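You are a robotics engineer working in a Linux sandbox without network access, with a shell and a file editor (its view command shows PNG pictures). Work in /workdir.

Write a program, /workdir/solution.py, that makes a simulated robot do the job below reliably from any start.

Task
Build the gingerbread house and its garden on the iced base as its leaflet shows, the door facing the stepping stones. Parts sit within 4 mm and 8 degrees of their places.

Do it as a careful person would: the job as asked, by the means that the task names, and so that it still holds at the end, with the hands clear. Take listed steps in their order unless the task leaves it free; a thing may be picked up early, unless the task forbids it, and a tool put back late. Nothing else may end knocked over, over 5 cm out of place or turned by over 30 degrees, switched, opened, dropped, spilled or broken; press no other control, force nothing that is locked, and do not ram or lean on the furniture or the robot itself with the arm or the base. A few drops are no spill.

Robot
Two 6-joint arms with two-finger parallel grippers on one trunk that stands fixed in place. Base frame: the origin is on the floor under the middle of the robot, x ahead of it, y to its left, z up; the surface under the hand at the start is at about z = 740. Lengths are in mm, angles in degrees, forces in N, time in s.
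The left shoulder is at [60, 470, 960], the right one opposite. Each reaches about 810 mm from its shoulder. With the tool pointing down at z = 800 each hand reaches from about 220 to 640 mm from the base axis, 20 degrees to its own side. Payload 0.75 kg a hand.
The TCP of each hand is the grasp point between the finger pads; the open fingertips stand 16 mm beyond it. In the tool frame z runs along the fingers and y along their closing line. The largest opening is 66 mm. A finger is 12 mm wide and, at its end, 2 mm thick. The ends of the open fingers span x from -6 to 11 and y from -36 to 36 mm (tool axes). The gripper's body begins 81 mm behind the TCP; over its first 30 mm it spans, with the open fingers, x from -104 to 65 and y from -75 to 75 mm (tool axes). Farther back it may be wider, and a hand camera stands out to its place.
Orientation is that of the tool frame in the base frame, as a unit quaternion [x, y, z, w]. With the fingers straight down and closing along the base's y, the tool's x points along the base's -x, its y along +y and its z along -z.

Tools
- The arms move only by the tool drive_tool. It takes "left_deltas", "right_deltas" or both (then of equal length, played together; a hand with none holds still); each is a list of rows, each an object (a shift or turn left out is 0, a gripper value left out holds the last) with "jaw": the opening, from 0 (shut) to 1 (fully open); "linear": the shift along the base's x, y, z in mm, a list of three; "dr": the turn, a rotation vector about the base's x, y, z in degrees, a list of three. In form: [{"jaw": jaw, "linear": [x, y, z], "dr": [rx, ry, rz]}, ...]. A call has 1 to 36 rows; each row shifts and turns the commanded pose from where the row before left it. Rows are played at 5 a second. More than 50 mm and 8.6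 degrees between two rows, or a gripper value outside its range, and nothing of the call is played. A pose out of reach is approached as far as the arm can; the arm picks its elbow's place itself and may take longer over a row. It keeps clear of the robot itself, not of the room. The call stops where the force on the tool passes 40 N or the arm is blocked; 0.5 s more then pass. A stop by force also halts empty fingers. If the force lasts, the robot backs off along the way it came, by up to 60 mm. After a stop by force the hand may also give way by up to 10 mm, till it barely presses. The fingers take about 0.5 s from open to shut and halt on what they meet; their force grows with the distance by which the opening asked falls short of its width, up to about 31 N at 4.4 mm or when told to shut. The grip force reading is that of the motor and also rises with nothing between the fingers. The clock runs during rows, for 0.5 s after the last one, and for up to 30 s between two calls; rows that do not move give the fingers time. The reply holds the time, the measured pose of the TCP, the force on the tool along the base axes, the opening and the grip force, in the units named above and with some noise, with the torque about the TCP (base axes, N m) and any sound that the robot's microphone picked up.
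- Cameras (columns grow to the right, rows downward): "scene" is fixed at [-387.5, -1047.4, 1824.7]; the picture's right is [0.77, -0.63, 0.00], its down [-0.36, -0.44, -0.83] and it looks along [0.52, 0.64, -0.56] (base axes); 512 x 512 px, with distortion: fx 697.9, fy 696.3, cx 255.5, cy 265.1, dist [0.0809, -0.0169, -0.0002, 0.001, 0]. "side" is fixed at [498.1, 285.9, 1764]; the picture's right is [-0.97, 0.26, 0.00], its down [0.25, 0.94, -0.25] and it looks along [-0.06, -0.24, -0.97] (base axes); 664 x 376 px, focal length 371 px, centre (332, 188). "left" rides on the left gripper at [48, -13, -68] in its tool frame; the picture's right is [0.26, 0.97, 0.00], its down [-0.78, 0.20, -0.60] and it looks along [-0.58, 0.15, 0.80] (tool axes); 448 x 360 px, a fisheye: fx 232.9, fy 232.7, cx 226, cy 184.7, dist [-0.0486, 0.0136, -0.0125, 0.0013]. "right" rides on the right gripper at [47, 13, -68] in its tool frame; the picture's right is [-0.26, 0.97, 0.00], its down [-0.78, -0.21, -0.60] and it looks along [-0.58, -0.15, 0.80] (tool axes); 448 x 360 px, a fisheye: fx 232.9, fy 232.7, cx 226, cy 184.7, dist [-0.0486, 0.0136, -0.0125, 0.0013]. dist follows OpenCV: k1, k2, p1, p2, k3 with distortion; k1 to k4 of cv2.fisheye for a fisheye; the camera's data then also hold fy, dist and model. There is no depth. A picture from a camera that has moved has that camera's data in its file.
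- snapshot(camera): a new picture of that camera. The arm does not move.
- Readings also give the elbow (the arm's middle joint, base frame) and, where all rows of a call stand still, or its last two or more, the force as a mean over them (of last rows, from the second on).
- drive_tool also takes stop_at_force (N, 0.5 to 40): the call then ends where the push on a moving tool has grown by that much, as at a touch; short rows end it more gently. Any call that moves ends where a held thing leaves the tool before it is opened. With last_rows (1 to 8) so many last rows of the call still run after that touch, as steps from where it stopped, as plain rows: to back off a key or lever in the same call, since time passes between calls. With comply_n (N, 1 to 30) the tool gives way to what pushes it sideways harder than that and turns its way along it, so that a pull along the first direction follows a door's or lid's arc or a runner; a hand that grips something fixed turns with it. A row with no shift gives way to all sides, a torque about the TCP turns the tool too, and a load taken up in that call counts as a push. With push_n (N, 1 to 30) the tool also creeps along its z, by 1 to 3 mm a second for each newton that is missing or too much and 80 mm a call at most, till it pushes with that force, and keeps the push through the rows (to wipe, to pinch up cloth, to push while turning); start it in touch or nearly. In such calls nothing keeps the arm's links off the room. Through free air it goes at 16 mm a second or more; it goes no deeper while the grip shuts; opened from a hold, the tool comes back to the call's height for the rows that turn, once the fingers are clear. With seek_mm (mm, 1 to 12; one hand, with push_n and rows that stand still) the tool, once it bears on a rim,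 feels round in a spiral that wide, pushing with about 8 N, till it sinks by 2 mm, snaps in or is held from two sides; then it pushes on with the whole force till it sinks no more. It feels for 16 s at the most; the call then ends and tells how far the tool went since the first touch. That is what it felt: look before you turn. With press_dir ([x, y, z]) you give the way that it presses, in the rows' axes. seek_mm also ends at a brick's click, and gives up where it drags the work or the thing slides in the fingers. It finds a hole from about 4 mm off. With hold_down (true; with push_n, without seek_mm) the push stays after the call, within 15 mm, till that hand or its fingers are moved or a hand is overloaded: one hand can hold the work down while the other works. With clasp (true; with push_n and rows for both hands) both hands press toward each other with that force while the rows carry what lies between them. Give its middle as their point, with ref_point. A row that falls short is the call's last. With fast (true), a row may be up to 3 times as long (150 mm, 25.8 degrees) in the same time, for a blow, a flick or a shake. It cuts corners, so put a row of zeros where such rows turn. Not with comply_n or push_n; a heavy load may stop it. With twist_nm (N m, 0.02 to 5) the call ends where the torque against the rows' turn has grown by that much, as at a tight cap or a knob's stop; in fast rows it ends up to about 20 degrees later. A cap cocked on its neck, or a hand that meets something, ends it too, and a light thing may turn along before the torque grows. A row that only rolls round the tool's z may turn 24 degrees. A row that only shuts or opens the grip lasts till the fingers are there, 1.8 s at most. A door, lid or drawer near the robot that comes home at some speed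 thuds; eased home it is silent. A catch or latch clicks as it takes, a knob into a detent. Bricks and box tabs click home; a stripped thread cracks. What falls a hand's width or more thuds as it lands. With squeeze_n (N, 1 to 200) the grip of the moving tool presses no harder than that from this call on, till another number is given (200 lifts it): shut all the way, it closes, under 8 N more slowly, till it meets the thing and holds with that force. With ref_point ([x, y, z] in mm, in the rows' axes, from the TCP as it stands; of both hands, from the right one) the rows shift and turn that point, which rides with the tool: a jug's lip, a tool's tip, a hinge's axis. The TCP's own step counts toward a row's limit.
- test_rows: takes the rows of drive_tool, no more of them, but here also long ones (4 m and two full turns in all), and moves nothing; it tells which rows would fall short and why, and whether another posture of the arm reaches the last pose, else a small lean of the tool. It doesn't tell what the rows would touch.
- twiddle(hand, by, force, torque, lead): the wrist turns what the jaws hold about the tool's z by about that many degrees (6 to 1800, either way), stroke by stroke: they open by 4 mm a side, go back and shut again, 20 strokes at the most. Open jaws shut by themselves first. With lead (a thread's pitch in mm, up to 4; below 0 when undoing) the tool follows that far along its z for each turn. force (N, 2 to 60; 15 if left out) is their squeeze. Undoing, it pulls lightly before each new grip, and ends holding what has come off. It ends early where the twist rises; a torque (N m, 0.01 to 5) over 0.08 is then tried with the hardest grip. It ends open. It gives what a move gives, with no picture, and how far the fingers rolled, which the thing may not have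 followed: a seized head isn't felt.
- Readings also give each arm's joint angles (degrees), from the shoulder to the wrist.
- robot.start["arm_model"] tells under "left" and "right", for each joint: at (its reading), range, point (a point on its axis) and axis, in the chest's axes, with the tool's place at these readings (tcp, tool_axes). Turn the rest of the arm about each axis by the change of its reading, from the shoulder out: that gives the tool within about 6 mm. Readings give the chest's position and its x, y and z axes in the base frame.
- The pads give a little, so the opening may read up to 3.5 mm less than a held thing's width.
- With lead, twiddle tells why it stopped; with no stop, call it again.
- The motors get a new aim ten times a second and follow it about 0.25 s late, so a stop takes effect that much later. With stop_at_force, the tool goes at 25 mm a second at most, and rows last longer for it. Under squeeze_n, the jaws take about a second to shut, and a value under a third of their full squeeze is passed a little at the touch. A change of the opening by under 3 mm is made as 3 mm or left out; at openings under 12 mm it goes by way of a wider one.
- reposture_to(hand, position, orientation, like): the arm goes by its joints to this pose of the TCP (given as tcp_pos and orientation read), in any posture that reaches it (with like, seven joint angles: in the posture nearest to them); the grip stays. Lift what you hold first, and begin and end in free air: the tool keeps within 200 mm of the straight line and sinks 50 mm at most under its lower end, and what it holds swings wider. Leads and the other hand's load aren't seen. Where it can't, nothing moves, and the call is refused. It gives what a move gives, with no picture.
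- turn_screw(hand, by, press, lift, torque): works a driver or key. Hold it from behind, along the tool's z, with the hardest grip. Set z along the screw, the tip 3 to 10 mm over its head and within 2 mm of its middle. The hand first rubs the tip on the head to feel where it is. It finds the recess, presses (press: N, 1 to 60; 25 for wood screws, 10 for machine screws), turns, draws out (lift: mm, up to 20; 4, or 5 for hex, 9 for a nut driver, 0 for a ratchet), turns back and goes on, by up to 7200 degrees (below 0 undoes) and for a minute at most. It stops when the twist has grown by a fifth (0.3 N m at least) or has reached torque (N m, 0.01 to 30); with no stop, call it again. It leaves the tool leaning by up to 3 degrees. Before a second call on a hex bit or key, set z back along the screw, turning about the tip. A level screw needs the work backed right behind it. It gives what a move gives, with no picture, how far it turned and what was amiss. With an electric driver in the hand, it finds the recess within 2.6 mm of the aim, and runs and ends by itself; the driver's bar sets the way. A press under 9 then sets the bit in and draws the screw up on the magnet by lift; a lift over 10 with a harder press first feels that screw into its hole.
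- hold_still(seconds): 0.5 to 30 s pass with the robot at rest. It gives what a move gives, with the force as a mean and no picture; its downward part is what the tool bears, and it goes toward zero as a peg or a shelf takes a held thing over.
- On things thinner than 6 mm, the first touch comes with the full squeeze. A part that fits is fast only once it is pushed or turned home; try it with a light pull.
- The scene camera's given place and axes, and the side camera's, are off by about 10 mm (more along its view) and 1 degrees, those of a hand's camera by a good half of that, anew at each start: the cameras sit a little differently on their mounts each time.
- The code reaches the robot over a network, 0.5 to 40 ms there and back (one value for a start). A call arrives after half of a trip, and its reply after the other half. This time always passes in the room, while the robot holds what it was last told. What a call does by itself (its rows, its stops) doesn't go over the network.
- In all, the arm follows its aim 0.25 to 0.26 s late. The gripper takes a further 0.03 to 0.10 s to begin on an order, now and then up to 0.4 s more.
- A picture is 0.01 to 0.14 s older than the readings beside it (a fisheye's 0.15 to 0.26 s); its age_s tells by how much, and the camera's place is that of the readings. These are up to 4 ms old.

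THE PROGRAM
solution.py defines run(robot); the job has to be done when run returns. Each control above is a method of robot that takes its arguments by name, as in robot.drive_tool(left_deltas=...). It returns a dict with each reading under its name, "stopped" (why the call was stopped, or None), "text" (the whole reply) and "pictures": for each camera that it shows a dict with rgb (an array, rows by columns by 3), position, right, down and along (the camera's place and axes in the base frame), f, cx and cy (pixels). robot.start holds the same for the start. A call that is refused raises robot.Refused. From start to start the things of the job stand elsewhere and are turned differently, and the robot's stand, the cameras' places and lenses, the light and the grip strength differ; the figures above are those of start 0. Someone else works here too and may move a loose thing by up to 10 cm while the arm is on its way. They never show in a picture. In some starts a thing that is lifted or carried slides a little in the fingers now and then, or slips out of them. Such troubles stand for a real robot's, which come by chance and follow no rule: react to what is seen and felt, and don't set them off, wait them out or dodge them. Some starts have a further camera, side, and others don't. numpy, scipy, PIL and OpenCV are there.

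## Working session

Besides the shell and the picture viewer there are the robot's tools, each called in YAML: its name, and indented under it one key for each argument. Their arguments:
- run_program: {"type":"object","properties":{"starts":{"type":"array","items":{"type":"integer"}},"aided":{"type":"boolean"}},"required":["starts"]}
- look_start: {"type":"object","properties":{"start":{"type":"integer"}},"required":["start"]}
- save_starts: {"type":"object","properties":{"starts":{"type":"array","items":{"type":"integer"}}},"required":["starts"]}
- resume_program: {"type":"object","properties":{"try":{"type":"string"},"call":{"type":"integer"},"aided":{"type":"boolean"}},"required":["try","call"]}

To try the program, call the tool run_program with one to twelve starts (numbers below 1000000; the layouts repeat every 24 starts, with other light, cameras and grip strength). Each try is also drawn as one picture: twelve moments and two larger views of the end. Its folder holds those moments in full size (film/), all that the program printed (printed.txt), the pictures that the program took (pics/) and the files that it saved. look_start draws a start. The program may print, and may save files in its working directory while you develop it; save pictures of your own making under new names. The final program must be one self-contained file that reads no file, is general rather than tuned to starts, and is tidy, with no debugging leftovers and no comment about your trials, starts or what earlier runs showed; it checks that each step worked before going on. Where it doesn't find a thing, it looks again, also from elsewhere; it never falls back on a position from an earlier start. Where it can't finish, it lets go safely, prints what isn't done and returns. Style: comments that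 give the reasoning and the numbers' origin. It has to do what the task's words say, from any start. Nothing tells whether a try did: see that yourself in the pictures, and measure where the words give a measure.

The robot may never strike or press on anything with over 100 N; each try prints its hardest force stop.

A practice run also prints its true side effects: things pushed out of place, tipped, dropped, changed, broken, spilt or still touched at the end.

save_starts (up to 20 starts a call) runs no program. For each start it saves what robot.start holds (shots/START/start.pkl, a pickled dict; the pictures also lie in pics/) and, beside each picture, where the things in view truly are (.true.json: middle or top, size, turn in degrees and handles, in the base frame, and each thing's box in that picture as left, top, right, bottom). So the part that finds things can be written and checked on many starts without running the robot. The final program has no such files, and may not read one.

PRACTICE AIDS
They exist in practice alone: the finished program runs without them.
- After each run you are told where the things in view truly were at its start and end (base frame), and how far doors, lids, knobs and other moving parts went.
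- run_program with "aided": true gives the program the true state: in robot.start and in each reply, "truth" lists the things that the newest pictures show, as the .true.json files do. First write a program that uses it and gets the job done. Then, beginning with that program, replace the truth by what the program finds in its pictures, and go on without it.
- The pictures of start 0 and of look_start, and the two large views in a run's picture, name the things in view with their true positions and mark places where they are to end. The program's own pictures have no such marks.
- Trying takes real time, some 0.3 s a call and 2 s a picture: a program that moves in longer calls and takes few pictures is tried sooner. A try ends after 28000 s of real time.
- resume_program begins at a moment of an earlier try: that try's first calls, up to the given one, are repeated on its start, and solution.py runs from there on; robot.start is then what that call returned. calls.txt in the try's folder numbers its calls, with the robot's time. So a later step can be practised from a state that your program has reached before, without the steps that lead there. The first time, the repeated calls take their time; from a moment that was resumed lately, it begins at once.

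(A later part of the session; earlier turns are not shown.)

```bash
cd /workdir; cat src/i_survey.py src/j_grasps.py
```

```text
# ---------------------------------------------------------------------------------------------
# Finding things
# ---------------------------------------------------------------------------------------------

class Surveyor(Bench):
    """The bench, with the means to find out what stands where."""
    # Points to look at so that the pictures cover all of the table that the arms can reach.
    LOOKOUTS = [(500, -40), (290, -40), (660, -130), (660, -360), (470, -230), (480, -420),
                (280, -330), (280, 180), (430, 290), (610, 270)]

    def __init__(self, robot):
        super().__init__(robot)
        self.calibration = Calibration(self.arms)
        self.missing = [kind for kind, _ in PARTS]   # the parts whose place is not known
        self.overviews = 0

    def base_in(self, view):
        """The base's pose in one view, free in all six ways: the camera's own errors go in too."""
        others = self.standing(self.base) + [arm.load for arm in self.arms if arm.load]
        if self.base:
            fit = Fit('base', self.base.pose, [view], [4, 4, 3, 1, 1, 1.5], others)
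            if fit.match > 0.75 and fit.count > 60:
                return fit
        fits = [Fit('base', pose, [view], [8, 8, 12, 4, 4, 2])
                for pose in sweep('base', flat(0, 0, 0), [view])]
        fits = [fit for fit in fits if fit.match > 0.7 and fit.count > 90]
        return max(fits, key=lambda fit: fit.match * fit.count, default=None)

    def calibrate(self, rounds):
        """Look at the base from postures as unlike each other as may be."""
        for arm in self.arms:
            seen, lookouts = [], itertools.cycle([(520, -30), (480, 90), (520, -130), (360, 0)])

            def unlike(ways, q):
                apart = [norm((q - earlier) * [1.5, 1.5, 1, 1, 1, 0.5]) for earlier in seen]
                steep = angle_between(ways, Z)
                return np.maximum(steep - 35, 0) / 4 - (np.min(apart, 0) / 12 if seen else 0)

            fit = self.base
            for _ in range(rounds + 5):
                spot = np.r_[self.base.centre[:2] if fit else next(lookouts), TABLE + BASE_TOP + 1]
                view = self.look(spot, [arm], (215, 260, 340) if fit else (300, 380), unlike)
                fit = self.base_in(view)
                if fit:
                    seen.append(arm.q)
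                    self.place_base(self.calibration.add(arm, view, fit))
                    self.weigh_colours(arm, view, fit)
                if len(seen) == rounds:
                    break
            else:
                raise Trouble('the iced base was not found')

    def weigh_colours(self, arm, view, fit):
        """The icing is white: it tells the camera's colour cast."""
        x, y = grid(span(-120, 120, 12), span(-84, 84, 12))
        points = apply(fit.pose, np.c_[x, y, 0 * x + BASE_TOP])
        pixels = view.project(points[view.shows(points, self.standing(self.base))])
        rgb = sample(view.rgb, pixels[None])[0]
        rgb = rgb[(rgb.max(1) < 250) & (rgb[:, 2] > np.median(rgb[:, 2]) - 15)]
        if len(rgb) > 20:
            self.balance[arm] = (self.balance[arm] + np.median(rgb[:, 1:2] / rgb, axis=0)) / 2

    def place_base(self, pose):
        if not self.base:
            self.base = Thing('base', pose)
            self.things.append(self.base)
        for thing in self.things:
            if thing.seat is not None:
                thing.pose = pose @ thing.seat
        self.base.pose = pose

    def fit(self, kind, guess, views, but=(), loose=1.0):
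        """Fit a thing that rests on something: it slides and turns more than it tips or rises."""
        pivot, spread = shift(*Thing(kind, guess).centre), [3, 3, 1, 1.5, 1.5, 3]
        if kind in PLATES and guess[2, 2] > 0.9:   # in a slot
            pivot, spread = guess, [3, 1, 0.7, 3, 1, 1.5]
        elif kind == 'lollipop':
            pivot, spread = shift(*guess[:3, 3]), [3, 3, 2, 6, 6, 6]
        elif kind not in RESTS:
            spread = [3, 3, 0.2, 0.03, 0.03, 2]
        others = [thing for thing in self.things if thing not in but]
        return Fit(kind, guess, views, loose * np.array(spread), others, pivot)

    def survey(self):
        """Find the kit's holders and all its parts."""
        self.things, views = [self.base], self.overview()
        guesses = flat(*grid(span(730, 930, 4), span(-150, 250, 4)), 0)   # it faces the robot
        self.things.append(self.best_fit(
            'leaflet', guesses[[agreements('leaflet', guesses, views, 3).argmax()]], views).thing)
        rack = self.find_rack(views).thing
        self.things.append(rack)
        self.far_end, self.left_end = np.inf, rack.centre[1] + 125
        self.things.append(self.find_block(views).thing)
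        self.right_end = self.things[-1].centre[1] - 115   # the table ends soon after the block
        self.rack = rack
        self.find_missing(views)
        self.floor = TABLE

    def overview(self):
        """Pictures of the whole table, each time from other places."""
        offset = 45 * bool(self.overviews) * turn(2, 137.5 * self.overviews)[:3, 0]
        views, self.overviews = [], self.overviews + 1
        for spot in self.LOOKOUTS:
            with contextlib.suppress(Trouble):
                views.append(self.look([*spot, TABLE + 20] + offset, distances=(260, 300, 340)))
        return views

    def best_fit(self, kind, guesses, views, but=()):
        fits = [self.fit(kind, guess, views, but) for guess in guesses]
        if not fits or max(fit.match for fit in fits) < 0.25:
            raise Trouble(f'the {kind} was not found')
        return max(fits, key=lambda fit: fit.match)

    def find_rack(self, views, but=()):
        """Adds slanting views to the list: from above, a plate in the rack is a mere line."""
        others = [thing for thing in self.things if thing not in but]
        for rough in sweep('rack', flat(0, 0, 0), views, others, 1):
            inward = rough[:3, 0] * -np.sign(rough[0, 0])
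            views += [self.look(rough[:3, 3] - depth * inward + 50 * Z, distances=(200, 240, 280),
                                wish=from_side(Z + lean * inward, 0.4))
                      for depth, lean in ((-110, 1.1), (-60, 0.6), (20, 0.6), (100, 0.6))]
            # One slot looks like the next, so only the rack's ends tell where its middle is.
            return self.best_fit('rack', rough @ shift(span(-82, 82, 41)), views[-4:], but)
        raise Trouble('the rack was not found')

    def find_block(self, views, but=()):
        others = [thing for thing in self.things if thing not in but]
        guesses = sweep('block', flat(0, 0, 0), views, others, 3, self.resting_on(False, 30, but))
        return self.best_fit('block', guesses, views, but)

    def find_base(self, views, but=()):
        others = [thing for thing in self.things if thing not in but]
        return self.best_fit('base', sweep('base', flat(0, 0, 0), views, others), views, but)

    def find_missing(self, views):
        self.find_racked(views)
        for x, lean in ((100, -0.5), (-100, -0.8), (0, 0.5), (100, 0.5)):   # plates hide each other
            if set(self.missing) & set(PLATES):
                with contextlib.suppress(Trouble):
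                    way = np.sign(self.rack.pose[0, 0]) * self.rack.pose[:3, 0]
                    spots = self.rack.centre + x * way + np.outer((-30, 0, 30), Y) + 55 * Z
                    views = views + [self.look(spots, wish=from_side(Z + lean * way, 0.3))]
                    self.find_racked(views[-1:])
        for kind in sorted(self.missing, key=lambda kind: kind == 'stem'):   # the faintest is last
            with contextlib.suppress(Trouble):
                self.things.append(Thing(kind, self.search(kind, views)))
                self.missing.remove(kind)

    def resting_on(self, holder, margin=4.0, but=()):
        """Tells where something can lie: on the bare table, or else on a holder's bare top."""
        things = self.standing(*but)

        def allowed(ground):
            low, high = (ground * [1, 1, 0] + (TABLE + height) * Z for height in (3, 24))
            if holder:
                taken = [t.distance(high, margin) < margin for t in things if t.kind in RESTS]
                return ~np.any(taken, axis=0) & np.any(
                    [t.distance(low, 0.1) <= 0 for t in things if t.kind in HOLDERS], axis=0)
            return np.all([t.distance(low, margin) >= margin for t in things]
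                          + [ground[..., 1] < self.left_end], axis=0)
        return allowed

    def find_racked(self, views):
        """Look for the missing plates in the rack's slots."""
        views, fits = sorted(views, key=lambda view: norm(view.eye - self.rack.centre))[:5], []
        for kind, slot in itertools.product(sorted(set(self.missing) & set(PLATES)), RACK_SLOTS):
            room = 100 - SOLIDS[kind][0].size[0]
            places, leans = grid(span(-room, room, 2.5), (-6, 0, 6))
            poses = self.rack.pose @ flat(slot, places, 90, 5) @ turn(0, leans)
            scores = agreements(kind, poses, views, 2)
            while scores.max() > 2.4 * len(views):
                best = scores.argmax()
                scores[np.abs(places - places[best]) < (105 - room) * 1.2] = 0
                fits.append(self.fit(kind, poses[best], views))
        # A third of the samples find some edge by chance; what counts is how many more do.
        for fit in sorted(fits, key=lambda fit: (0.35 - fit.match) * fit.count):
            if (fit.thing.kind in self.missing and self.vacant(fit.thing)
                    and fit.match > (0.35 if len(views) > 1 else 0.55) and fit.count > 25):
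                self.missing.remove(fit.thing.kind)
                self.things.append(fit.thing)

    def lying(self, kind, views):
        """Batches of poses at which a part may lie, the likeliest ways of lying first."""
        for holder in (True, False) if kind in ('cap', 'candy stick') else (False, True):
            level, allowed = TABLE + 19 * holder, self.resting_on(holder)
            for rest in RESTS[kind][::-1 if kind == 'stem' else 1]:
                yield sweep(kind, raised(rest, level), views, self.things, 4, allowed)
            if kind == 'lollipop':   # over an edge or leaning in the block's hole: go by its ball
                for height, lean in [(BALL_RADIUS, 75)] + [(30, 25)] * holder:
                    for ball in sweep(kind, shift(z=level + height), views, self.things, 1,
                                      allowed):
                        yield ball @ turn(2, span(0, 340, 20)) @ turn(0, lean)
        yield [self.base.pose @ seat for each, seat in PARTS if each == kind]

    def search(self, kind, views):
        """The pose of a part of this kind that is not among the known things."""
        def nearest(spot):
            return [view for view in sorted(views, key=lambda view: norm(view.eye - spot))
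                    if view.shows(spot[None])[0]][:3]

        batches = ([self.fit(kind, guess, nearest(Thing(kind, guess).centre)) for guess in batch]
                   for batch in self.lying(kind, views))
        for fits in batches:
            fits = [fit for fit in fits if fit.match > 0.3 and self.vacant(fit.thing)]
            for fit in sorted(fits, key=lambda fit: -fit.match)[:2]:
                fit = self.confirm(fit)
                if fit:
                    return fit.pose
        raise Trouble(f'a {kind} was not found')

    def vacant(self, part):
        """Whether a part can be there without passing through a known one."""
        points = apply(part.pose, PART_BALLS[part.kind][:, :3])
        return all((thing.distance(points) < 2.0).mean() < 0.2 for thing in self.things
                   if thing.kind not in HOLDERS)

    def refit(self, kind, guess, views, but=()):
        """Fit a part that may have shifted or tipped: ever more loosely till it matches well."""
        fits = []
        for loose in (1, 3, 6):
            fits.append(self.fit(kind, guess, views, but, loose))
            if loose > 1:
                fits[-1] = self.fit(kind, fits[-1].pose, views, but, 1.5)
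            if fits[-1].match > 0.7:
                break
        return max(fits, key=lambda fit: fit.match - 0.07 * fits.index(fit))

    def confirm(self, fit):
        """Bear a fit out by a close look."""
        try:
            view = self.look(fit.thing.centre)
        except Trouble:
            return None
        fit = self.refit(fit.thing.kind, fit.pose, [view] + fit.views[:1])
        sure = fit.match > (0.7 if FICKLE in EDGES[fit.thing.kind] else 0.5)
        return fit if sure and fit.count > 20 and self.vacant(fit.thing) else None


# ---------------------------------------------------------------------------------------------
# The ways to hold each kind
# ---------------------------------------------------------------------------------------------

# The turns that leave a part looking the same.
SPINS = turn(2, span(0, 345, 15))
SYMMETRY = {kind: turn(2, [0, 180]) for kind in PLATES}
SYMMETRY.update({'roof': shift()[None], 'lollipop': SPINS, 'stem': SPINS, 'cap': SPINS,
                 'candy stick': np.vstack([SPINS, SPINS @ turn(0, 180)])})


def fingertips(past=0.0):
    """Turns a frame into a tool pose whose fingertips reach `past` beyond that frame's origin."""
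    return shift(-TIP_X, 0, np.asarray(past) - TIP_Z)


class Grasps:
    """Tool poses in a part's frame, with the part's width there and a cost for a poor hold.

    Each stands for all that its part's symmetry makes of it, as the hand cannot tell those apart.
    """

    def __init__(self, kind, *sets):
        tools, widths, costs = (np.concatenate(column) for column in zip(*sets))
        balls = carried(tools, hand_balls(widths + 6))
        free = (Thing(kind, shift()).distance(balls[..., :3], 20) - balls[..., 3]).min(-1) > 0.5
        self.kind, self.tools, self.widths, self.costs = kind, tools[free], widths[free], costs[free]

    def around(self, pose):
        """The tool poses at a part, by grasp and by symmetry."""
        return pose @ SYMMETRY[self.kind] @ self.tools[:, None]


def by_faces(solid):
    """A plate between the pads, from any side. Off its middle, a push turns it in the grip."""
    step = max(solid.size[0] / 4, 6.5)
    tilts = np.r_[span(-60, 60, 10), span(80, 280, 20)]
    x, z, tilt, roll = grid(step * np.arange(4), span(6, 2 * solid.size[2], 0.8 * step), tilts,
                            (0, 180))
    tools = shift(x, 0, z) @ aim(0, tilt, roll) @ fingertips()
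    across, back = grid((-4, 0, 4), (1, 5, 9, 13, 17))
    pad = apply(tools, np.c_[TIP_X + across, 0 * back, TIP_Z - back])
    inside = solid.planar(pad[..., 0], pad[..., 2]) < 0
    cover, root = inside.mean(1), apply(tools, [TIP_X, 0, TIP_Z - 30])
    keep = (cover > 0.55) & (inside[:, back < 6].mean(1) > 0.8)
    keep &= solid.planar(root[:, 0], root[:, 2]) > -3   # no deeper than the hand backs off
    costs = 4 * (1 - cover) + np.abs(pad[..., 0].mean(1)) / 12
    return tools[keep], np.full(keep.sum(), solid.thick), costs[keep]


def by_rim(solid):
    """A plate that has fallen flat, between two places on its rim that face each other."""
    points, normals = along(np.vstack([solid.outline, solid.outline[:1]]), 6)
    i, j = np.nonzero(norm(points[:, None] - points) > 0)
    line = points[i] - points[j]
    slant = np.maximum(angle_between(line, normals[i]), angle_between(-line, normals[j]))
    middle = (points[i] + points[j]) / 2
    costs = 6 + slant / 6 + norm(middle - solid.centre[::2]) / 10
    good = np.flatnonzero((slant < 24) & (norm(line) < OPEN - 5) & (middle[:, 0] >= 0)
                          & (solid.planar(*middle.T) < -2))
    pick, tilt = grid(good[np.argsort(costs[good])[:40]], (-30, -15, 0, 15, 30))
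    past = solid.thick / 2 - 1 - TIP_HALF * np.abs(np.sin(np.radians(tilt)))
    frames = shift(middle[pick, 0], 0, middle[pick, 1]) @ turn(0, 90)
    tools = frames @ aim(heading(line[pick]) - 90, tilt) @ fingertips(past)
    return (np.vstack([tools, tools @ shift(2 * TIP_X) @ turn(2, 180)]),
            np.tile(norm(line[pick]), 2), np.tile(costs[pick], 2))


def about_axis(width, heights, pasts, tilts, bearings=(0,), rolls=(0, 180), axis=(0, 0, 0)):
    """A round part, at these heights on its axis. The farther past that, the safer the hold."""
    height, past, bearing, tilt, roll = grid(heights, pasts, bearings, tilts, rolls)
    tools = shift(*axis[:2], height) @ aim(bearing, tilt, roll) @ fingertips(past)
    return tools, np.full(len(tools), width), 0.4 * (max(pasts) - past) + 0.02 * np.abs(height)


GRASPS = {kind: Grasps(kind, by_faces(SOLIDS[kind][0]), by_rim(SOLIDS[kind][0])) for kind in PLATES}
GRASPS.update({kind: Grasps(kind, about_axis(*how)) for kind, how in {
    'roof': (19.0, [17], [2, 5], [0, 10, 20, *span(30, 54, 4)], span(0, 345, 15), (0, 180), KNOB),
    'candy stick': (9.0, [0, -22], [1, 2.5, 4], span(40, 140, 10)),
    'lollipop': (23.0, [0], [4], span(0, 110, 5), [0], span(0, 345, 15)),
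    'stem': (18.0, [19, 24], [3, 6], span(0, 130, 5)),
    'cap': (28.0, [5], [1, 2, 3], [*span(0, 50, 5), *span(130, 180, 10)])}.items()})
```

```bash
cd /workdir; cat src/k_plan.py
```

```text
# ---------------------------------------------------------------------------------------------
# Planning: which hand takes a part and how, and where the holders must stand for that
# ---------------------------------------------------------------------------------------------
# Costs are in rough units of risk; an endless cost means that it cannot be done.

BACK = 42.0   # the hand comes and goes along its fingers from this far
HAND_OVER, RELAY = 6.0, 9.0
# The heights over its seat at which a part can catch on something: the rim of a slot or hole,
# the walls' top and the ends of the two notches, the footed tree's tips and the end of its slit,
# the stem's pin. A roof and the candy stick are just laid on.
GATES = {kind: [SLOT_DEPTH] for kind in RESTS}
GATES.update({'window gable': [51, 27.7, 23], 'door gable': [51, 27.7, 23],
              'pointed tree': [57, 29], 'stem': [HOLE_DEPTH], 'lollipop': [HOLE_DEPTH],
              'cap': [8], 'roof': [], 'candy stick': []})
ENTRY = {kind: max(gates, default=5) for kind, gates in GATES.items()}
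FOOT = {'wall': 54, 'footed tree': 15, 'fence': 25}   # half the length that goes into a slot


def strain(arm, tools, rise=25.0):
    """The cost of working at tool poses, by how near the joints come to their limits."""
    costs = np.full(tools.shape[:-2], np.inf)
    steep = tools[..., 2, 2] < -0.4   # any flatter and the wrist would touch the table
    tools = tools[steep]
    slack = np.min([arm.slack(poses) for poses in
                    (tools, tools @ shift(z=-BACK), raised(tools, rise))], axis=0)
    costs[steep] = np.where(slack > 0, 7 * np.exp(-slack / 12) + 2 + 2 * tools[:, 2, 2], np.inf)
    return costs


def crowding(tools, widths, things, clearance=gap_to, least=0.3):
    """The cost of working at tool poses, by how near the slightly opened hand comes to things.

    Fingertips may all but touch what a part lies on; the hand's body keeps 6 mm more, also on
    its way in and out.
    """
    body = np.vstack([BODY + [0, 0, -back, 6] for back in (0, 25, 50)])
    balls = np.concatenate([carried(tools, hand_balls(widths + 7)[..., :-len(BODY), :]),
                            carried(tools, body)], -2)
    gaps = clearance(balls, things) if len(tools) else np.zeros(0)
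    return np.where(gaps > least, 4 * np.exp(-gaps / 2.5), np.inf)


def laying_costs(kind):
    """For each grasp: nothing if the part can be laid on the table with it, else a high cost."""
    tools = GRASPS[kind].around(RESTS[kind][0])
    lowest = carried(tools, hand_balls(GRASPS[kind].widths[:, None] + 7)) @ [0, 0, 1, -1]
    return np.where(((tools[..., 2, 2] < -0.62) & (lowest.min(-1) > -0.5)).any(1), 0.0, 30.0)


LAYING = {kind: laying_costs(kind) for kind in RESTS}


def best_pass(held, width, grasps, costs, able=True):
    """The cheapest grasp for the other hand that keeps clear of a hand at `held` on the part."""
    tools = grasps.around(shift())
    able = able & (angle_between(tools[..., :3, 2], held[:3, 2]) > 55)
    costs = np.where(able, costs[:, None], np.inf)
    giver = carried(held, hand_balls(width + 16))
    giver[-len(BODY):, 3] += 8
    order = np.argsort(costs, axis=None)[:min(np.isfinite(costs).sum(), 600)]
    for batch in np.array_split(order, len(order) // 40 + 1) if len(order) else []:
        rows, columns = np.unravel_index(batch, costs.shape)
        gaps = ball_gaps(carried(tools[rows, columns], hand_balls(grasps.widths[rows] + 16)), giver)
        total = np.where(gaps > 3.5, costs[rows, columns] + 4 * np.exp(-gaps / 5), np.inf)
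        if np.isfinite(total.min()):
            row, column = rows[total.argmin()], columns[total.argmin()]
            return total.min(), tools[row, column], grasps.widths[row]
    return np.inf, None, None


def swept(holder, step):
    """Points on a holder's rim all along a shift."""
    x, y = SOLIDS[holder.kind][0].size[:2]
    rim = along(np.array([(x, -y), (x, y), (-x, y), (-x, -y), (x, -y)]), 12)[0]
    rim = np.vstack([rim, np.transpose(grid((-x, x), (-y, y)))])
    rim = apply(holder.pose, np.insert(rim, 2, 3, axis=1))
    return rim + np.linspace(0, 1, int(norm(step) / 12) + 2)[:, None, None] * step


class Planner(Surveyor):
    def __init__(self, robot):
        super().__init__(robot)
        self.seatings = self.ways_to_seat()

    @staticmethod
    def ways_to_seat():
        """For each part of the leaflet: its grasps, in the base's frame, that the rest leaves free."""
        built, seatings = [Thing('base', shift())], []
        for kind, seat in PARTS:
            grasps = GRASPS[kind]
            tools = grasps.around(seat)
            rows, columns = np.nonzero(tools[..., 2, 2] < -0.55)
            costs = crowding(tools[rows, columns], grasps.widths[rows], built) + grasps.costs[rows]
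            keep = np.flatnonzero(costs < costs.min() + 4)
            keep = np.random.default_rng(0).permutation(keep)[:220]   # a sample tells enough
            seatings.append((rows[keep], tools[rows, columns][keep], costs[keep]))
            built.append(Thing(kind, seat))
        return seatings

    def loose(self, kind):
        return [thing for thing in self.standing() if thing.kind == kind and thing.seat is None]

    def effort(self, arm, tools, widths, but, rise=25.0, least=0.3):
        """The cost for an arm to work at tool poses among all standing things but one."""
        costs = strain(arm, tools, rise)
        able = np.isfinite(costs)
        if able.any():
            forearms = carried(arm.links(arm.solve(tools[able]))[2], FOREARM_BALLS)
            costs[able] += np.where(self.clearance(forearms, self.standing(but)) > 10, 0, np.inf)
            costs[able] += crowding(tools[able], np.broadcast_to(widths, able.shape)[able],
                                    self.standing(but), self.clearance, least)
        return costs

    def offers(self, arm, kind, pose, but=None, rise=25.0, extra=0.0):
        """The costs, by grasp and symmetry, for an arm to hold a part at a pose."""
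        grasps = GRASPS[kind]
        costs = np.outer(grasps.costs + extra, np.ones(len(SYMMETRY[kind])))
        rows = np.isfinite(costs[:, 0])
        costs[rows] += self.effort(arm, grasps.around(pose)[rows], grasps.widths[rows, None], but,
                                   rise)
        return costs

    def seat_costs(self, kind, seat):
        """For each arm, the cost of seating a part with each grasp."""
        return {arm: self.offers(arm, kind, self.base.pose @ seat, rise=ENTRY[kind] + 25).min(1)
                for arm in self.arms}

    def plan_pick(self, things, seat_costs):
        """The cheapest way to get one of these parts on its way: (thing, arm, grasp, width)."""
        best = (np.inf, None)
        for thing, arm in itertools.product(things, self.arms):
            grasps, costs = GRASPS[thing.kind], self.offers(arm, thing.kind, thing.pose, thing)
            tools = grasps.around(shift())[np.arange(len(costs)), costs.argmin(1)]
            costs, passed = costs.min(1), seat_costs[self.other(arm)]
            least = min(each.min() for each in seat_costs.values())
            totals = costs + np.minimum(seat_costs[arm], least + 25 + LAYING[thing.kind])
            for row in np.argsort(costs)[:160] if thing.kind in PLATES else []:
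                if costs[row] + HAND_OVER + passed.min() >= min(totals.min(), best[0]):
                    break
                totals[row] = min(totals[row], costs[row] + HAND_OVER
                                  + best_pass(tools[row], grasps.widths[row], grasps, passed)[0])
            totals += self.whim(len(totals))
            row = totals.argmin()
            if totals[row] < best[0]:
                best = totals[row], (thing, arm, tools[row], grasps.widths[row])
        return best[1]

    def plan_seating(self, arm, pose):
        """The cost of putting the load down at a pose, and the like pose that suits its hold best.

        If the load has slid, the fingertips may land first; it then drops the last 2 mm.
        """
        poses = pose @ SYMMETRY[arm.load.kind]
        tools = poses @ inverse(arm.hold)
        costs = self.effort(arm, tools, arm.width, None, ENTRY[arm.load.kind] + 15, -2.0)
        if norm(pose[:3, 3] - arm.load.pose[:3, 3]) < 80:   # so near, it had best not turn much
            costs += angle_between(poses[:, :3, :2].sum(-1), arm.load.pose[:3, :2].sum(-1)) / 10
        return costs.min(), poses[costs.argmin()]

    def plan_entry(self, arm, pose):
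        """The poses by which the load goes down into its seat: for each stage a list of them.

        A slot leaves 0.6 mm of play to each side, no more than the arm scatters. So a plate goes
        in with one corner first, which needs a true aim only across the slot. It then slides up
        to the slot's end and is set level, guided by the slot.
        """
        foot = FOOT.get(arm.load.kind)
        stages = [[raised(pose, gate - 4)] for gate in GATES[arm.load.kind]]
        if foot:
            shares = np.array([1, -1, 0.5, -0.5, 0.01])   # of a tilt that lifts the far end 8 mm
            sides, tilts = np.sign(shares), shares * np.degrees(np.arcsin(4 / foot))
            inside, at_end = (stages[0][0] @ shift(sides * (foot + gap)) @ turn(1, tilts)
                              @ shift(-sides * foot) for gap in (-2.5, 2))
            costs = self.effort(arm, inside @ inverse(arm.hold), arm.width, None)
            best = np.argmin(np.minimum(costs, 50) - 6 * np.abs(shares))
            stages = [[inside[best]], [at_end[best], stages[0][0] @ shift(2 * sides[best])]]
        return stages + [[raised(pose, -2)]]

    def plan_pass(self, arm, seat_costs, taker_only=False):
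        """The other hand's grasp on the load: one that seats it, or else lets it be passed back."""
        grasps, held, taker = GRASPS[arm.load.kind], inverse(arm.hold), self.other(arm)
        able = True
        if taker_only:   # the load stays where it is
            tools = grasps.around(arm.load.pose)
            able = np.minimum(taker.slack(tools), taker.slack(tools @ shift(z=-BACK - 15))) > 0
        _, tool, width = best_pass(held, arm.width, grasps, seat_costs[taker], able)
        costs = grasps.costs.copy()
        for _ in range(40 if tool is None else 0):
            _, tool, width = best_pass(held, arm.width, grasps, costs, able)
            if tool is None or best_pass(tool, width, grasps, seat_costs[arm])[1] is not None:
                break
            like = angle_between(grasps.around(shift())[..., :3, 2], tool[:3, 2]).min(1) < 5
            costs[like] = np.inf
        if tool is None:
            raise Trouble(f'the {arm.load.kind} cannot be passed on')
        return tool, width

    def plan_meeting(self, arm, grasp, width):
        """Where a hand holds its load out for the other's grasp: low, and not over the house."""
        taker = self.other(arm)
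        x, y, z, bearing, tilt, roll = grid((270, 350, 430, 510), span(-180, 180, 90), (880, 940),
                                            span(15, 105, 30), (30, 50, 70, 90), span(0, 330, 30))
        gives = shift(x, y, z) @ aim(arm.sign * bearing, tilt, roll)
        takes = gives @ arm.hold @ grasp
        slack = np.min([each.slack(poses @ shift(z=-back)) for back in (0, BACK + 15)
                        for each, poses in ((arm, gives), (taker, takes))], axis=0)
        costs = 7 * np.exp(-slack / 12) + (z - 880) / 60
        costs += 3 * (self.base.distance(np.c_[x, y, 0 * z + TABLE + 9], 30) < 30)
        costs += np.abs(arm.solve(gives) - arm.q).max(1) / 90 + self.whim(len(gives))
        for i in np.argsort(np.where(slack > 3, costs, np.inf))[:min((slack > 3).sum(), 400)]:
            giving = arm.balls(arm.solve(gives[i]))
            taking = taker.balls(taker.solve(takes[i] @ shift(z=[0, -BACK - 15])), width + 16)
            forearms = len(FOREARM_BALLS)
            if min(self.clearance(giving, self.standing()),
                   self.clearance(taking, self.standing()).min(),
                   ball_gaps(taking[:, -forearms:], giving).min(),
                   ball_gaps(taking, giving[-forearms:]).min()) > self.ROOMY + 5:
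                return gives[i]
        raise Trouble('the hands have nowhere to meet')

    def plan_put_down(self, arm, seat_costs=None, keep_off=()):
        """A free spot for the load, from where it can be taken to its seat (if costs are given)."""
        load, things = arm.load, self.standing() + list(keep_off)
        rests = [moved(rest, -apply(rest, load.middle) * [1, 1, 0]) for rest in RESTS[load.kind]]
        x, y = grid(span(210, 700, 25), span(self.right_end + 30, self.left_end - 30, 25))
        spots = np.c_[x, y, 0 * x + TABLE + 8]
        spots = spots[np.all([thing.distance(spots) > 35 for thing in things], axis=0)]
        takers = [each for each in self.arms if seat_costs and np.isfinite(seat_costs[each]).any()]
        far = {each: norm(spots - each.shoulder) for each in self.arms}
        remote = np.maximum(far[arm], np.min([far[each] for each in takers or [arm]], axis=0))
        offers = []
        for spot, rest in itertools.product(
                spots[np.argsort(np.abs(remote - 520) + 30 * self.whim(len(spots)))], rests):
            poses = flat(*spot[:2], span(0, 330, 30)) @ rest
            balls = carried(poses, PART_BALLS[load.kind])
            x, y = balls[..., 0], balls[..., 1]
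            inside = ((x > 195) & (y > self.right_end + 15) & (y < self.left_end - 20)).all(1)
            for pose in poses[inside & (gap_to(balls, things) > 26)]:
                cost, pose = self.plan_seating(arm, pose)
                if np.isfinite(cost) and takers:
                    cost += min(self.offers(each, load.kind, pose, extra=seat_costs[each]).min()
                                for each in takers)
                if np.isfinite(cost):
                    offers.append((cost + 30 * (rest is not rests[0]), pose))
            if len(offers) > 40:
                break
        if not offers:
            raise Trouble(f'no free spot for the {load.kind}')
        return min(offers, key=lambda offer: offer[0])[1]

    def riders(self, holder):
        """The things that stand in or lie on a holder."""
        return [thing for thing in self.standing(holder) if thing.kind in RESTS
                and holder.distance(np.r_[thing.centre[:2], TABLE + 9][None], 1)[0] <= 0
                and thing.centre[2] > TABLE + 18]

    def in_the_way(self, holder, step, others):
        """The things that a holder would come too near on a shift."""
        rim, hits = swept(holder, step), []
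        for thing in others:
            gaps = thing.distance(np.vstack([rim, rim + 11 * Z]), 30).min(1)
            if gaps.min() < (min(14.0, gaps[0] - 1.5) if thing.kind not in RESTS else 22.0):
                hits.append(thing)
        return hits

    def plan_site(self, holder, costs_at, keep_off=()):
        """The best shift for a holder, and the loose things that must first leave its way."""
        x, y = grid(span(-300, 60, 20), span(-160, 160, 20))
        steps = np.c_[x, y, 0 * x]
        others = self.standing(holder, *self.riders(holder)) + list(keep_off)
        near, right, _ = swept(holder, 0 * Z)[0].min(0)
        # It stays clear of the robot's platform, of the table's end and of the work on the left.
        steps = steps[(x >= min(205 - near, 0)) & (y >= min(self.right_end - right, 0))
                      & (y <= max(self.left_end - 110 - holder.centre[1], 0))]
        hits = [self.in_the_way(holder, step, others) if norm(step) else [] for step in steps]
        able = [i for i, hit in enumerate(hits) if all(thing.kind in RESTS for thing in hit)]
        costs = costs_at(shift(*steps[able].T) @ holder.pose) + [
            RELAY * len(hits[i]) + norm(steps[i]) / 40 + 5 * (norm(steps[i]) > 0) for i in able]
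        return steps[able[costs.argmin()]], hits[able[costs.argmin()]]

    def rack_costs(self):
        """Gives the cost, for poses of the rack, of taking its plates out. Any miss costs 100."""
        ways = []
        for thing in self.riders(self.rack):
            costs = np.repeat(GRASPS[thing.kind].costs, len(SYMMETRY[thing.kind]))
            tools = GRASPS[thing.kind].around(thing.pose).reshape(-1, 4, 4)
            widths = np.repeat(GRASPS[thing.kind].widths, len(SYMMETRY[thing.kind]))
            steep = tools[:, 2, 2] < -0.6
            costs = costs[steep] + crowding(tools[steep], widths[steep], [self.rack])
            ways.append(inverse(self.rack.pose) @ tools[steep][costs < costs.min() + 1.5])
        return lambda poses: sum(
            np.minimum(strain(self.arms[0], poses[:, None] @ tools).min(1), 100) for tools in ways)

    def base_costs(self):
        """Gives the cost, for poses of the base, of building the rest. Any miss costs 100."""
        done = [thing.seat for thing in self.things if thing.seat is not None]
        jobs, left = [], {kind: itertools.cycle(self.loose(kind) or [None]) for kind in RESTS}
        for (kind, seat), seating in zip(PARTS, self.seatings):
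            if not any(norm(seat[:3, 3] - other[:3, 3]) < 1 for other in done):
                thing = next(left[kind])
                picks = [strain(arm, GRASPS[kind].around(thing.pose)).min(1) if thing else
                         np.zeros(len(GRASPS[kind].costs)) for arm in self.arms]
                detour = min(np.min(picks), 7) + (HAND_OVER if kind in PLATES else RELAY + 6)
                jobs.append((ENTRY[kind] + 25, seating, np.minimum(picks, detour)))

        def costs_at(poses):
            total = np.zeros(len(poses))
            for rise, (rows, tools, costs), picks in jobs:
                tools = poses[:, None] @ tools
                room = self.clearance(carried(tools, BODY[[0, 6, 9, 12]]), []) > 8
                total += np.min([np.where(room, strain(arm, tools, rise) + costs + pick[rows], 100)
                                 for arm, pick in zip(self.arms, picks)], axis=(0, 2)).clip(0, 100)
            return total
        return costs_at

    def plan_drag(self, holder, step):
        """The arm, and the pose in a free slot, with which to drag a holder by a step."""
        slots = SLOTS if holder is self.base else [(x, 0, 8.2, 186) for x in RACK_SLOTS]
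        top = SOLIDS[holder.kind][-1].half[-1, 1]
        tools = []
        for x, y, length, width in slots:
            reach = max(length, width) / 2 - 13
            place, tilt, roll = grid(np.linspace(-reach, reach, int(reach / 5) + 1),
                                     span(-45, 45, 15), (0, 180))
            tools.append(flat(x, y, 90 * (width > length), top) @ shift(place) @ aim(0, tilt, roll))
        tools = holder.pose @ np.vstack(tools)
        # Pulled off its middle, a holder swings round; pushed from behind, it swerves.
        lever = (tools[:, :3, 3] - holder.centre) @ np.transpose([unit(step), np.cross(Z, unit(step))])
        costs = np.abs(lever[:, 1]) / 6 + np.maximum(-lever[:, 0], 0) / 12
        tools, others = tools @ fingertips(), self.standing(holder)
        costs += crowding(raised(tools, -3), np.zeros(len(tools)), others, self.clearance)
        costs += crowding(moved(tools, step), np.zeros(len(tools)),
                          self.standing(holder, *self.riders(holder)), self.clearance)
        costs = np.array([costs + strain(arm, tools) + strain(arm, moved(tools, step))
                          + self.whim(len(tools)) for arm in self.arms])
        if not np.isfinite(costs.min()):
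            raise Trouble(f'no slot of the {holder.kind} is in reach')
        side, best = np.unravel_index(costs.argmin(), costs.shape)
        return self.arms[side], tools[best]
```

```bash
cd /workdir; cat src/l_handle.py src/m_build.py
```

```text
# ---------------------------------------------------------------------------------------------
# Handling
# ---------------------------------------------------------------------------------------------

def across(tool, rise=0.7, weight=0.12):
    """A wish for Bench.post: to see what a hand holds from where its own camera cannot."""
    sides = unit(np.outer([1, -1], tool[:3, 1]) + rise * Z)
    return lambda ways, _: weight * angle_between(ways[:, None], sides).min(1)


def misfit(thing, pose):
    """How far a part is from a pose: mm at its middle, and degrees. A round part may spin."""
    angle = norm(difference(thing.pose, pose)[3:])
    if SOLIDS[thing.kind][0].thick is None:
        angle = angle_between(thing.pose[:3, 2], pose[:3, 2])
    return norm(thing.centre - apply(pose, thing.middle)), angle


class Handler(Planner):
    """Single actions. Each checks its outcome and raises Trouble if that is not as meant."""

    def opening(self, tool, width, things):
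        """The widest handy opening that keeps the fingers off the neighbours."""
        gaps = np.minimum(width + np.array([26, 20, 15, 11, 7]), OPEN)
        room = self.clearance(carried(tool, hand_balls(gaps)), things)
        return gaps[np.argmax(room >= min(room[-1] - 0.5, 5))]

    def close_on(self, arm, thing, grasp, width):
        """Go in along the fingers and shut them."""
        tool, gap = thing.pose @ grasp, arm.gap
        for back, pace, within in ((BACK - 6, 10, 2.5), (14, 8, 1.8), (0, 5, 1.4)):
            arm.glide(tool @ shift(z=-back), pace)
            arm.settle(tool @ shift(z=-back), within)
        arm.grip(0, SQUEEZE[thing.kind])
        if not arm.holds(width):
            arm.grip(gap)
            arm.glide(tool @ shift(z=-BACK))
            thing.lost = True
            raise Trouble(f'the {thing.kind} was missed')
        arm.load, arm.hold, arm.grasp, arm.width = thing, inverse(grasp), grasp, width
        thing.seat = None

    def let_go(self, arm, gap=None):
        """Take the tension out of the arm, open, and back off along the fingers."""
        gap = gap or self.opening(arm.pose, arm.width, self.standing())
        arm.follow(arm.q[None], free=False)
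        arm.load = None
        arm.grip(gap)
        arm.glide(arm.pose @ shift(z=-BACK - 8), 7)

    def pick(self, thing, arm, grasp, width, trust):
        """Take a part up, unless a last look speaks against its pose and that is not trusted."""
        tool = thing.pose @ grasp
        self.travel(arm, tool @ shift(z=-BACK), self.opening(tool, width, self.standing(thing)))
        fit = self.fit(thing.kind, thing.pose, [self.snap(arm)], [thing], 0.5)
        if fit.match > 0.4 and misfit(thing, fit.pose)[0] < 5:
            thing.pose = fit.pose
        elif fit.count > 15 and not trust:
            return False
        self.close_on(arm, thing, grasp, width)
        arm.glide(raised(arm.pose, 24), 6)
        self.gauge(arm, [self.snap(arm)])
        return True

    def gauge(self, arm, views):
        """Measure how the load sits in the hand. It can slide and turn between the pads."""
        kind, pads, fits = arm.load.kind, shift(TIP_X, 0, 8), []
        slip = difference(pads, arm.hold @ arm.grasp @ pads)
        spread = np.array([2, 1, 2, 3, 4, 3])
        if kind in ('candy stick', 'stem') or kind in PLATES and arm.width < 8:
            # Its faces lie flush with the pads, whatever earlier pictures have made of it.
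            slip, spread = slip * [1, 0, 1, 0, 1, 0], np.array([2, 0.8, 2, 0.9, 3, 0.9])
        guess = arm.pose @ pads @ nudge(slip) @ inverse(arm.grasp @ pads)
        for loose in (1, 2, 4):
            fits.append(Fit(kind, guess, views, spread * [loose, 1, loose, 1, loose, 1],
                            self.standing(), arm.pose @ pads))
            if fits[-1].match > 0.65:
                break
        fit = max(fits, key=lambda fit: fit.match - 0.04 * fits.index(fit))
        if fit.match > 0.4:
            arm.hold, arm.load.pose = inverse(arm.pose) @ fit.pose, fit.pose
        return fit.match > 0.4

    def hand_over(self, giver, seat_costs):
        taker, thing = self.other(giver), giver.load
        self.travel(giver, self.plan_meeting(giver, *self.plan_pass(giver, seat_costs)))
        views = [self.snap(giver)]
        with contextlib.suppress(Trouble):
            views.append(self.look(thing.centre, [taker], (170, 220, 280, 350), across(giver.pose, 0),
                                   [thing], shoo=False))
        self.gauge(giver, views)
        grasp, width = self.plan_pass(giver, seat_costs, taker_only=True)
        self.travel(taker, thing.pose @ grasp @ shift(z=-BACK - 15), width + 16, shoo=False)
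        self.close_on(taker, thing, grasp, width)
        self.let_go(giver, giver.width + 16)
        taker.check_load()

    def put_down(self, arm, pose):
        thing = arm.load
        self.travel(arm, raised(pose @ inverse(arm.hold), 25))
        self.gauge(arm, [self.snap(arm)])
        arm.glide(raised(pose @ inverse(arm.hold), 5), 6)
        arm.glide(raised(pose @ inverse(arm.hold), -1.5), 3, free=False)
        self.let_go(arm)
        thing.pose = pose

    def sight_base(self, views):
        """Follow the base if it has moved; then take each view's own error out by it."""
        loads = [arm.load for arm in self.arms if arm.load]
        fit = self.fit('base', self.base.pose, views, [self.base])
        if fit.match < 0.4 and fit.count > 30:
            raise Trouble('the base is no longer where it was')
        if fit.count > 30:
            self.place_base(flat(*fit.pose[:2, 3], yaw_of(fit.pose), self.base.pose[2, 3]))
        for view in views:
            fit = Fit('base', self.base.pose, [view], [0.7, 0.7, 0.7, 0.15, 0.15, 0.15],
                      self.standing(self.base) + loads)
            view.pose = self.base.pose @ inverse(fit.pose) @ view.pose

    def watch(self, arm, watchers):
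        """Bring the base's pose and the load's up to date, from the same pictures."""
        views = [self.snap(each) for each in watchers]
        self.sight_base(views)
        self.gauge(arm, views)

    def lower(self, arm, seat, watchers, stray):
        """One try at bringing the load down into its seat. Where it catches, it bears only with
        what 4 mm of the soft arm give, some 3 N, and the pictures show that it has stayed behind.
        """
        load, pose = arm.load, self.base.pose @ seat
        stages = inverse(self.base.pose), self.plan_entry(arm, moved(pose, stray))
        stages = [stages[0] @ np.array(poses) for poses in stages[1]]
        feet = load.middle + np.outer([1, -1], FOOT.get(load.kind, 0) * X)
        feet -= load.size[2] * Z * bool(GATES[load.kind])

        def tool(place, height=0):
            return raised(self.base.pose @ place, height) @ inverse(arm.hold)

        # A move down through free air tells the friction for the last bit, which goes the same way.
        arm.glide(tool(stages[0][0], 16), 5)
        arm.glide(tool(stages[0][0], 7), 4)
        arm.settle(tool(stages[0][0], 7), 1.3)
        for places in stages:
            for place in places:
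                arm.glide(tool(place), 5 if ENTRY[load.kind] > 20 else 3, free=False)
            self.watch(arm, watchers)
            heights, aims = (apply(each, feet)[:, 2] for each in (load.pose, self.base.pose @ place))
            behind = (heights - aims)[aims < aims.min() + 1].max()
            if behind > (4.5 if places is stages[-1] else 2.4):
                return False
        off, angle = misfit(load, self.base.pose @ seat)
        return off < 3.5 and angle < 6

    def seat(self, arm, seat):
        """Build the load in at its seat on the base, and return pictures of it.

        If the load turns out to sit wrong in the hand for that, it is kept and there are none.
        """
        thing, helper, entry = arm.load, self.other(arm), ENTRY[arm.load.kind]

        def suits(most=180.0):
            nonlocal seat
            cost, pose = self.plan_seating(arm, self.base.pose @ seat)
            seat = inverse(self.base.pose) @ pose
            return np.isfinite(cost) and norm(difference(thing.pose, pose)[3:]) <= most

        def tool(height):
            return raised(self.base.pose @ seat @ inverse(arm.hold), height)

        # First from above all that is built, in case the base was moved meanwhile.
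        suits()
        top = max(each.centre[2] + 50 for each in [self.base, *self.riders(self.base)])
        self.travel(arm, arm.lifted(tool(0), max(top - (self.base.pose @ seat)[2, 3], entry + 25)))
        self.watch(arm, [arm])
        if not suits():
            return []
        self.travel(arm, tool(entry + 14))
        first = self.plan_entry(arm, self.base.pose @ seat)[0][0] @ inverse(arm.hold)
        arm.claim = arm.solve(np.array([first, tool(0), tool(0) @ shift(z=-BACK)]))
        target = apply(self.base.pose @ seat, PART_BALLS[thing.kind][:, :3]) + entry * Z
        wish = from_side(tool(0)[:3] @ arm.hold[:, 2], 0.1) if thing.kind == 'roof' else across(tool(0))
        watchers = [arm]
        try:
            with contextlib.suppress(Trouble):
                watchers.append(self.post(target, [helper], wish=wish, but=[thing], shoo=False))
            self.watch(arm, watchers)
            for catches in range(12):
                if not suits(25):
                    return []
                # The pictures may mislead by some tenths of a millimetre: the aim spirals outward.
                stray = 0.35 * np.sqrt(catches) * turn(2, 137.5 * catches)[:3, 0]
                if self.lower(arm, seat, watchers, stray):
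                    self.let_go(arm)
                    thing.seat, thing.pose = seat, self.base.pose @ seat
                    return [self.snap(each) for each in watchers]
                arm.glide(raised(arm.pose, entry + 12 - (arm.pose - tool(0))[2, 3]), 5, free=False)
            raise Trouble(f'the {thing.kind} does not go in')
        finally:
            arm.claim = None

    def drag(self, holder, step):
        """Wedge the shut fingertips into a free slot and draw the holder along with them."""
        arm, tool = self.plan_drag(holder, step)
        self.travel(arm, tool @ shift(z=-BACK), 0)
        fit = self.fit(holder.kind, holder.pose, [self.snap(arm)], [holder], 0.5)
        if fit.match < 0.3:
            raise Trouble(f'the {holder.kind} is no longer where it was')
        tool = fit.pose @ inverse(holder.pose) @ tool
        arm.glide(raised(tool, 9))
        arm.settle(raised(tool, 9), 1.2)
        arm.glide(raised(tool, -9), 4, free=False)   # the tips wedge some 5 mm deep, under about 5 N
        start, lead = arm.pose, np.zeros(3)
        if start[2, 3] < tool[2, 3] - 1:
            for share in [*np.linspace(0, 1, int(norm(step) / 20) + 2)[1:], 1, 1]:
                goal = moved(tool, share * step)
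                arm.play([arm.order_for(arm.solve(raised(moved(goal, lead), -12)))])
                # The soft arm trails by some 25 mm; the order leads it by as much.
                lead = np.clip(lead + 0.5 * (goal - arm.pose)[:3, 3] * [1, 1, 0], -40, 40)
        self.shift_holder(holder, moved(holder.pose, (arm.pose - start)[:3, 3] * [1, 1, 0]))
        arm.follow(arm.q[None], free=False)
        arm.glide(raised(arm.pose, 30), 6)

    def shift_holder(self, holder, pose):
        for thing in self.riders(holder):
            thing.pose = pose @ inverse(holder.pose) @ thing.pose
        holder.pose = pose


# ---------------------------------------------------------------------------------------------
# The job
# ---------------------------------------------------------------------------------------------

# What rests on a part of each kind. While that is built in, the part cannot be set right.
BEARS = {'wall': ('window gable', 'door gable'), 'window gable': ('roof',), 'door gable': ('roof',),
         'roof': ('candy stick',), 'footed tree': ('pointed tree',), 'stem': ('cap',)}


def sits(thing, pose):
    """Whether a part is as near its place as the task asks, 4 mm and 8 degrees.

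    What is to take another part must stand more upright than that. A lollipop's ball swings out
    as far as the hole lets it lean, and the candy stick sinks some 2 mm from where it is let go.
    """
    off, angle = misfit(thing, pose)
    if thing.kind in ('wall', 'footed tree'):
        return off < 3.5 and angle < 4
    return off < (4.5 if thing.kind in ('lollipop', 'candy stick') else 3.5) and angle < 8


class Builder(Handler):
    def __init__(self, robot):
        super().__init__(robot)
        self.rack_place = None   # where the rack stood at first
        self.arranged = False    # base and rack stand within reach
        self.doubtful = False    # something may have moved unseen

    def todo(self):
        """The places on the leaflet that are still empty, in its order."""
        done = [thing.seat for thing in self.things if thing.seat is not None]
        return [(kind, seat) for kind, seat in PARTS if not any(
            norm(seat[:3, 3] - other[:3, 3]) < 1 for other in done)]

    def go_home(self):
        for arm in sorted(self.arms, key=lambda arm: -abs(arm.pose[1, 3])):
            with contextlib.suppress(Trouble):
                self.send_home(arm)

    def prepare(self):
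        self.go_home()
        self.calibrate(4)
        self.survey()
        self.rack_place, self.doubtful = Thing('rack', self.rack.pose), bool(self.missing)

    def take_stock(self):
        """After a mishap: look the table over, follow the holders, and find what is lost."""
        self.go_home()
        self.missing += [thing.kind for thing in self.things if thing.lost]
        self.things = [thing for thing in self.things if not thing.lost]
        self.floor = TABLE + 125
        try:
            views = self.overview()
            for holder in [thing for thing in self.things if thing.kind in HOLDERS]:
                self.follow(holder, views)
        finally:
            self.floor = TABLE
        self.find_missing(views)
        for kind, seat in self.todo():   # a part may have slipped right into its place
            for thing in self.loose(kind):
                for like in seat @ SYMMETRY[kind]:
                    if sits(thing, self.base.pose @ like):
                        thing.seat = like
        self.doubtful = False

    def follow(self, holder, views):
        """If a holder has been moved, find it; what it carries has gone along."""
        fit = self.fit(holder.kind, holder.pose, views, [holder])
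        if fit.match < 0.5:
            find = {'base': self.find_base, 'rack': self.find_rack, 'block': self.find_block}
            with contextlib.suppress(Trouble):
                found = find[holder.kind](views, [holder, *self.riders(holder)])
                fit = found if found.match > fit.match + 0.15 else fit
        if norm(fit.thing.centre - holder.centre) > 4 and fit.match > 0.3:
            yaw = yaw_of(fit.pose)
            yaw += 180 * (holder is self.rack and abs(wrap(yaw - yaw_of(holder.pose))) > 90)
            self.shift_holder(holder, flat(*fit.pose[:2, 3], yaw, holder.pose[2, 3]))
            self.arranged = False

    def inspect(self, thing):
        """A close look at a part, to bring its pose up to date."""
        wish = across(thing.pose, 1.0) if thing.kind in PLATES else from_side(Z)
        view = self.look(apply(thing.pose, PART_BALLS[thing.kind][:, :3]), wish=wish, but=[thing])
        fit = self.refit(thing.kind, thing.pose, [view], [thing])
        if fit.match < 0.47:
            thing.lost = True
            raise Trouble(f'the {thing.kind} is no longer where it was')
        thing.pose = fit.pose

    def take(self, things, seat_costs=None):
        """Pick up the handiest of these parts; returns the arm that holds it."""
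        seat_costs = seat_costs or dict.fromkeys(self.arms, LAYING[things[0].kind])
        plan, doubted = self.plan_pick(things, seat_costs), None
        for _ in range(3):
            if plan:
                self.inspect(plan[0])
                plan = self.plan_pick(plan[:1], seat_costs)
            if not plan:
                break
            if self.pick(*plan, trust=doubted is not None and misfit(plan[0], doubted)[0] < 3):
                return plan[1]
            doubted = plan[0].pose
        raise Trouble(f'no {things[0].kind} can be reached')

    def arrange(self):
        """The arms are too short for the kit as it is laid out: draw rack and base nearer."""
        for holder, costs in ((self.rack, self.rack_costs), (self.base, self.base_costs)):
            for _ in range(8):
                step, hits = self.plan_site(holder, costs(), [self.rack_place] * (holder is self.base))
                if not norm(step):
                    break
                if hits:
                    lane = [Thing(holder.kind, moved(holder.pose, share * step))
                            for share in (0.5, 1, 1.15)]
                    arm = self.take(hits[:1])
                    self.put_down(arm, self.plan_put_down(arm, None, lane))
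                    continue
                self.drag(holder, step)
                self.find_holder(holder)
        self.arranged = True

    def find_holder(self, holder):
        if holder is self.base:
            self.calibration.base_moved()
            self.calibrate(3)
        else:
            views = [self.look(apply(holder.pose, [x, 0, 30]), distances=(220, 260, 300))
                     for x in (-60, 60)]
            self.shift_holder(holder, self.fit(holder.kind, holder.pose, views, [holder], 2).pose)

    def verify(self, thing, views):
        """See that a built-in part is at its seat, or else count it as loose again."""
        pose = self.base.pose @ thing.seat
        spots, fits = apply(pose, PART_BALLS[thing.kind][:, :3]), []
        for side in (None, pose[:3, 1], -pose[:3, 1], pose[:3, 0]):
            if side is not None:
                with contextlib.suppress(Trouble):
                    views = views[-1:] + [self.look(spots, wish=from_side(side + Z), but=[thing])]
            self.sight_base(views)
            pose = self.base.pose @ thing.seat
            for loose in (0.7, 2.5):
                fits.append(self.fit(thing.kind, pose, views, [thing], loose))
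                if fits[-1].match > 0.45 and sits(fits[-1].thing, pose):
                    return
        fit = max(fits, key=lambda fit: fit.match)
        if fit.count > 25 and not any(other.seat is not None and other.kind in BEARS.get(thing.kind, ())
                                      and norm(other.centre - thing.centre) < 70
                                      for other in self.things):
            thing.pose, thing.seat, thing.lost = fit.pose, None, fit.match < 0.45
            raise Trouble(f'the {thing.kind} is not at its place')

    def build_in(self, kind, seat):
        """One step toward getting a part to this seat."""
        arm = next((arm for arm in self.arms if arm.load), None)
        strays = [thing for thing in self.riders(self.base) if thing.seat is None]
        if arm and arm.load.kind != kind:
            self.put_down(arm, self.plan_put_down(arm))
            return
        seat_costs = self.seat_costs(kind, seat)
        if arm and np.isfinite(self.plan_seating(arm, self.base.pose @ seat)[0]):
            thing, views = arm.load, self.seat(arm, seat)
            if views:
                self.verify(thing, views)
        elif arm and kind in PLATES:
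            self.hand_over(arm, seat_costs)
        elif arm:
            self.put_down(arm, self.plan_put_down(arm, seat_costs))
        elif strays and strays[0].kind != kind:
            self.take(strays[:1])
        elif self.loose(kind):
            self.take(strays[:1] or self.loose(kind), seat_costs)
        else:
            raise Trouble(f'no {kind} can be found')

    def step(self):
        """Do the next thing that needs doing; returns whether all is done."""
        if not self.rack_place:
            self.prepare()
        elif self.doubtful:
            self.take_stock()
        elif not self.arranged and not any(arm.load for arm in self.arms):
            self.arrange()
        elif self.todo():
            self.build_in(*self.todo()[0])
        else:
            self.put_rack_back()
            self.go_home()
            return True
        return False

    def put_rack_back(self):
        for _ in range(3):
            step = (self.rack_place.centre - self.rack.centre) * [1, 1, 0]
            if norm(step) > 20:
                self.drag(self.rack, step)
                self.find_holder(self.rack)

    def work(self):
        """Go on till all is done, or till many steps in a row have built nothing in."""
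        idle, least = 0, len(PARTS)
        while idle < 24:
            try:
                if self.step():
                    return
            except Trouble as trouble:
                print(f'Looking again: {trouble}.')
                self.doubtful, self.setbacks = True, self.setbacks + 1
            idle += 1
            if len(self.todo()) < least:
                idle, least, self.setbacks = 0, len(self.todo()), 0
```

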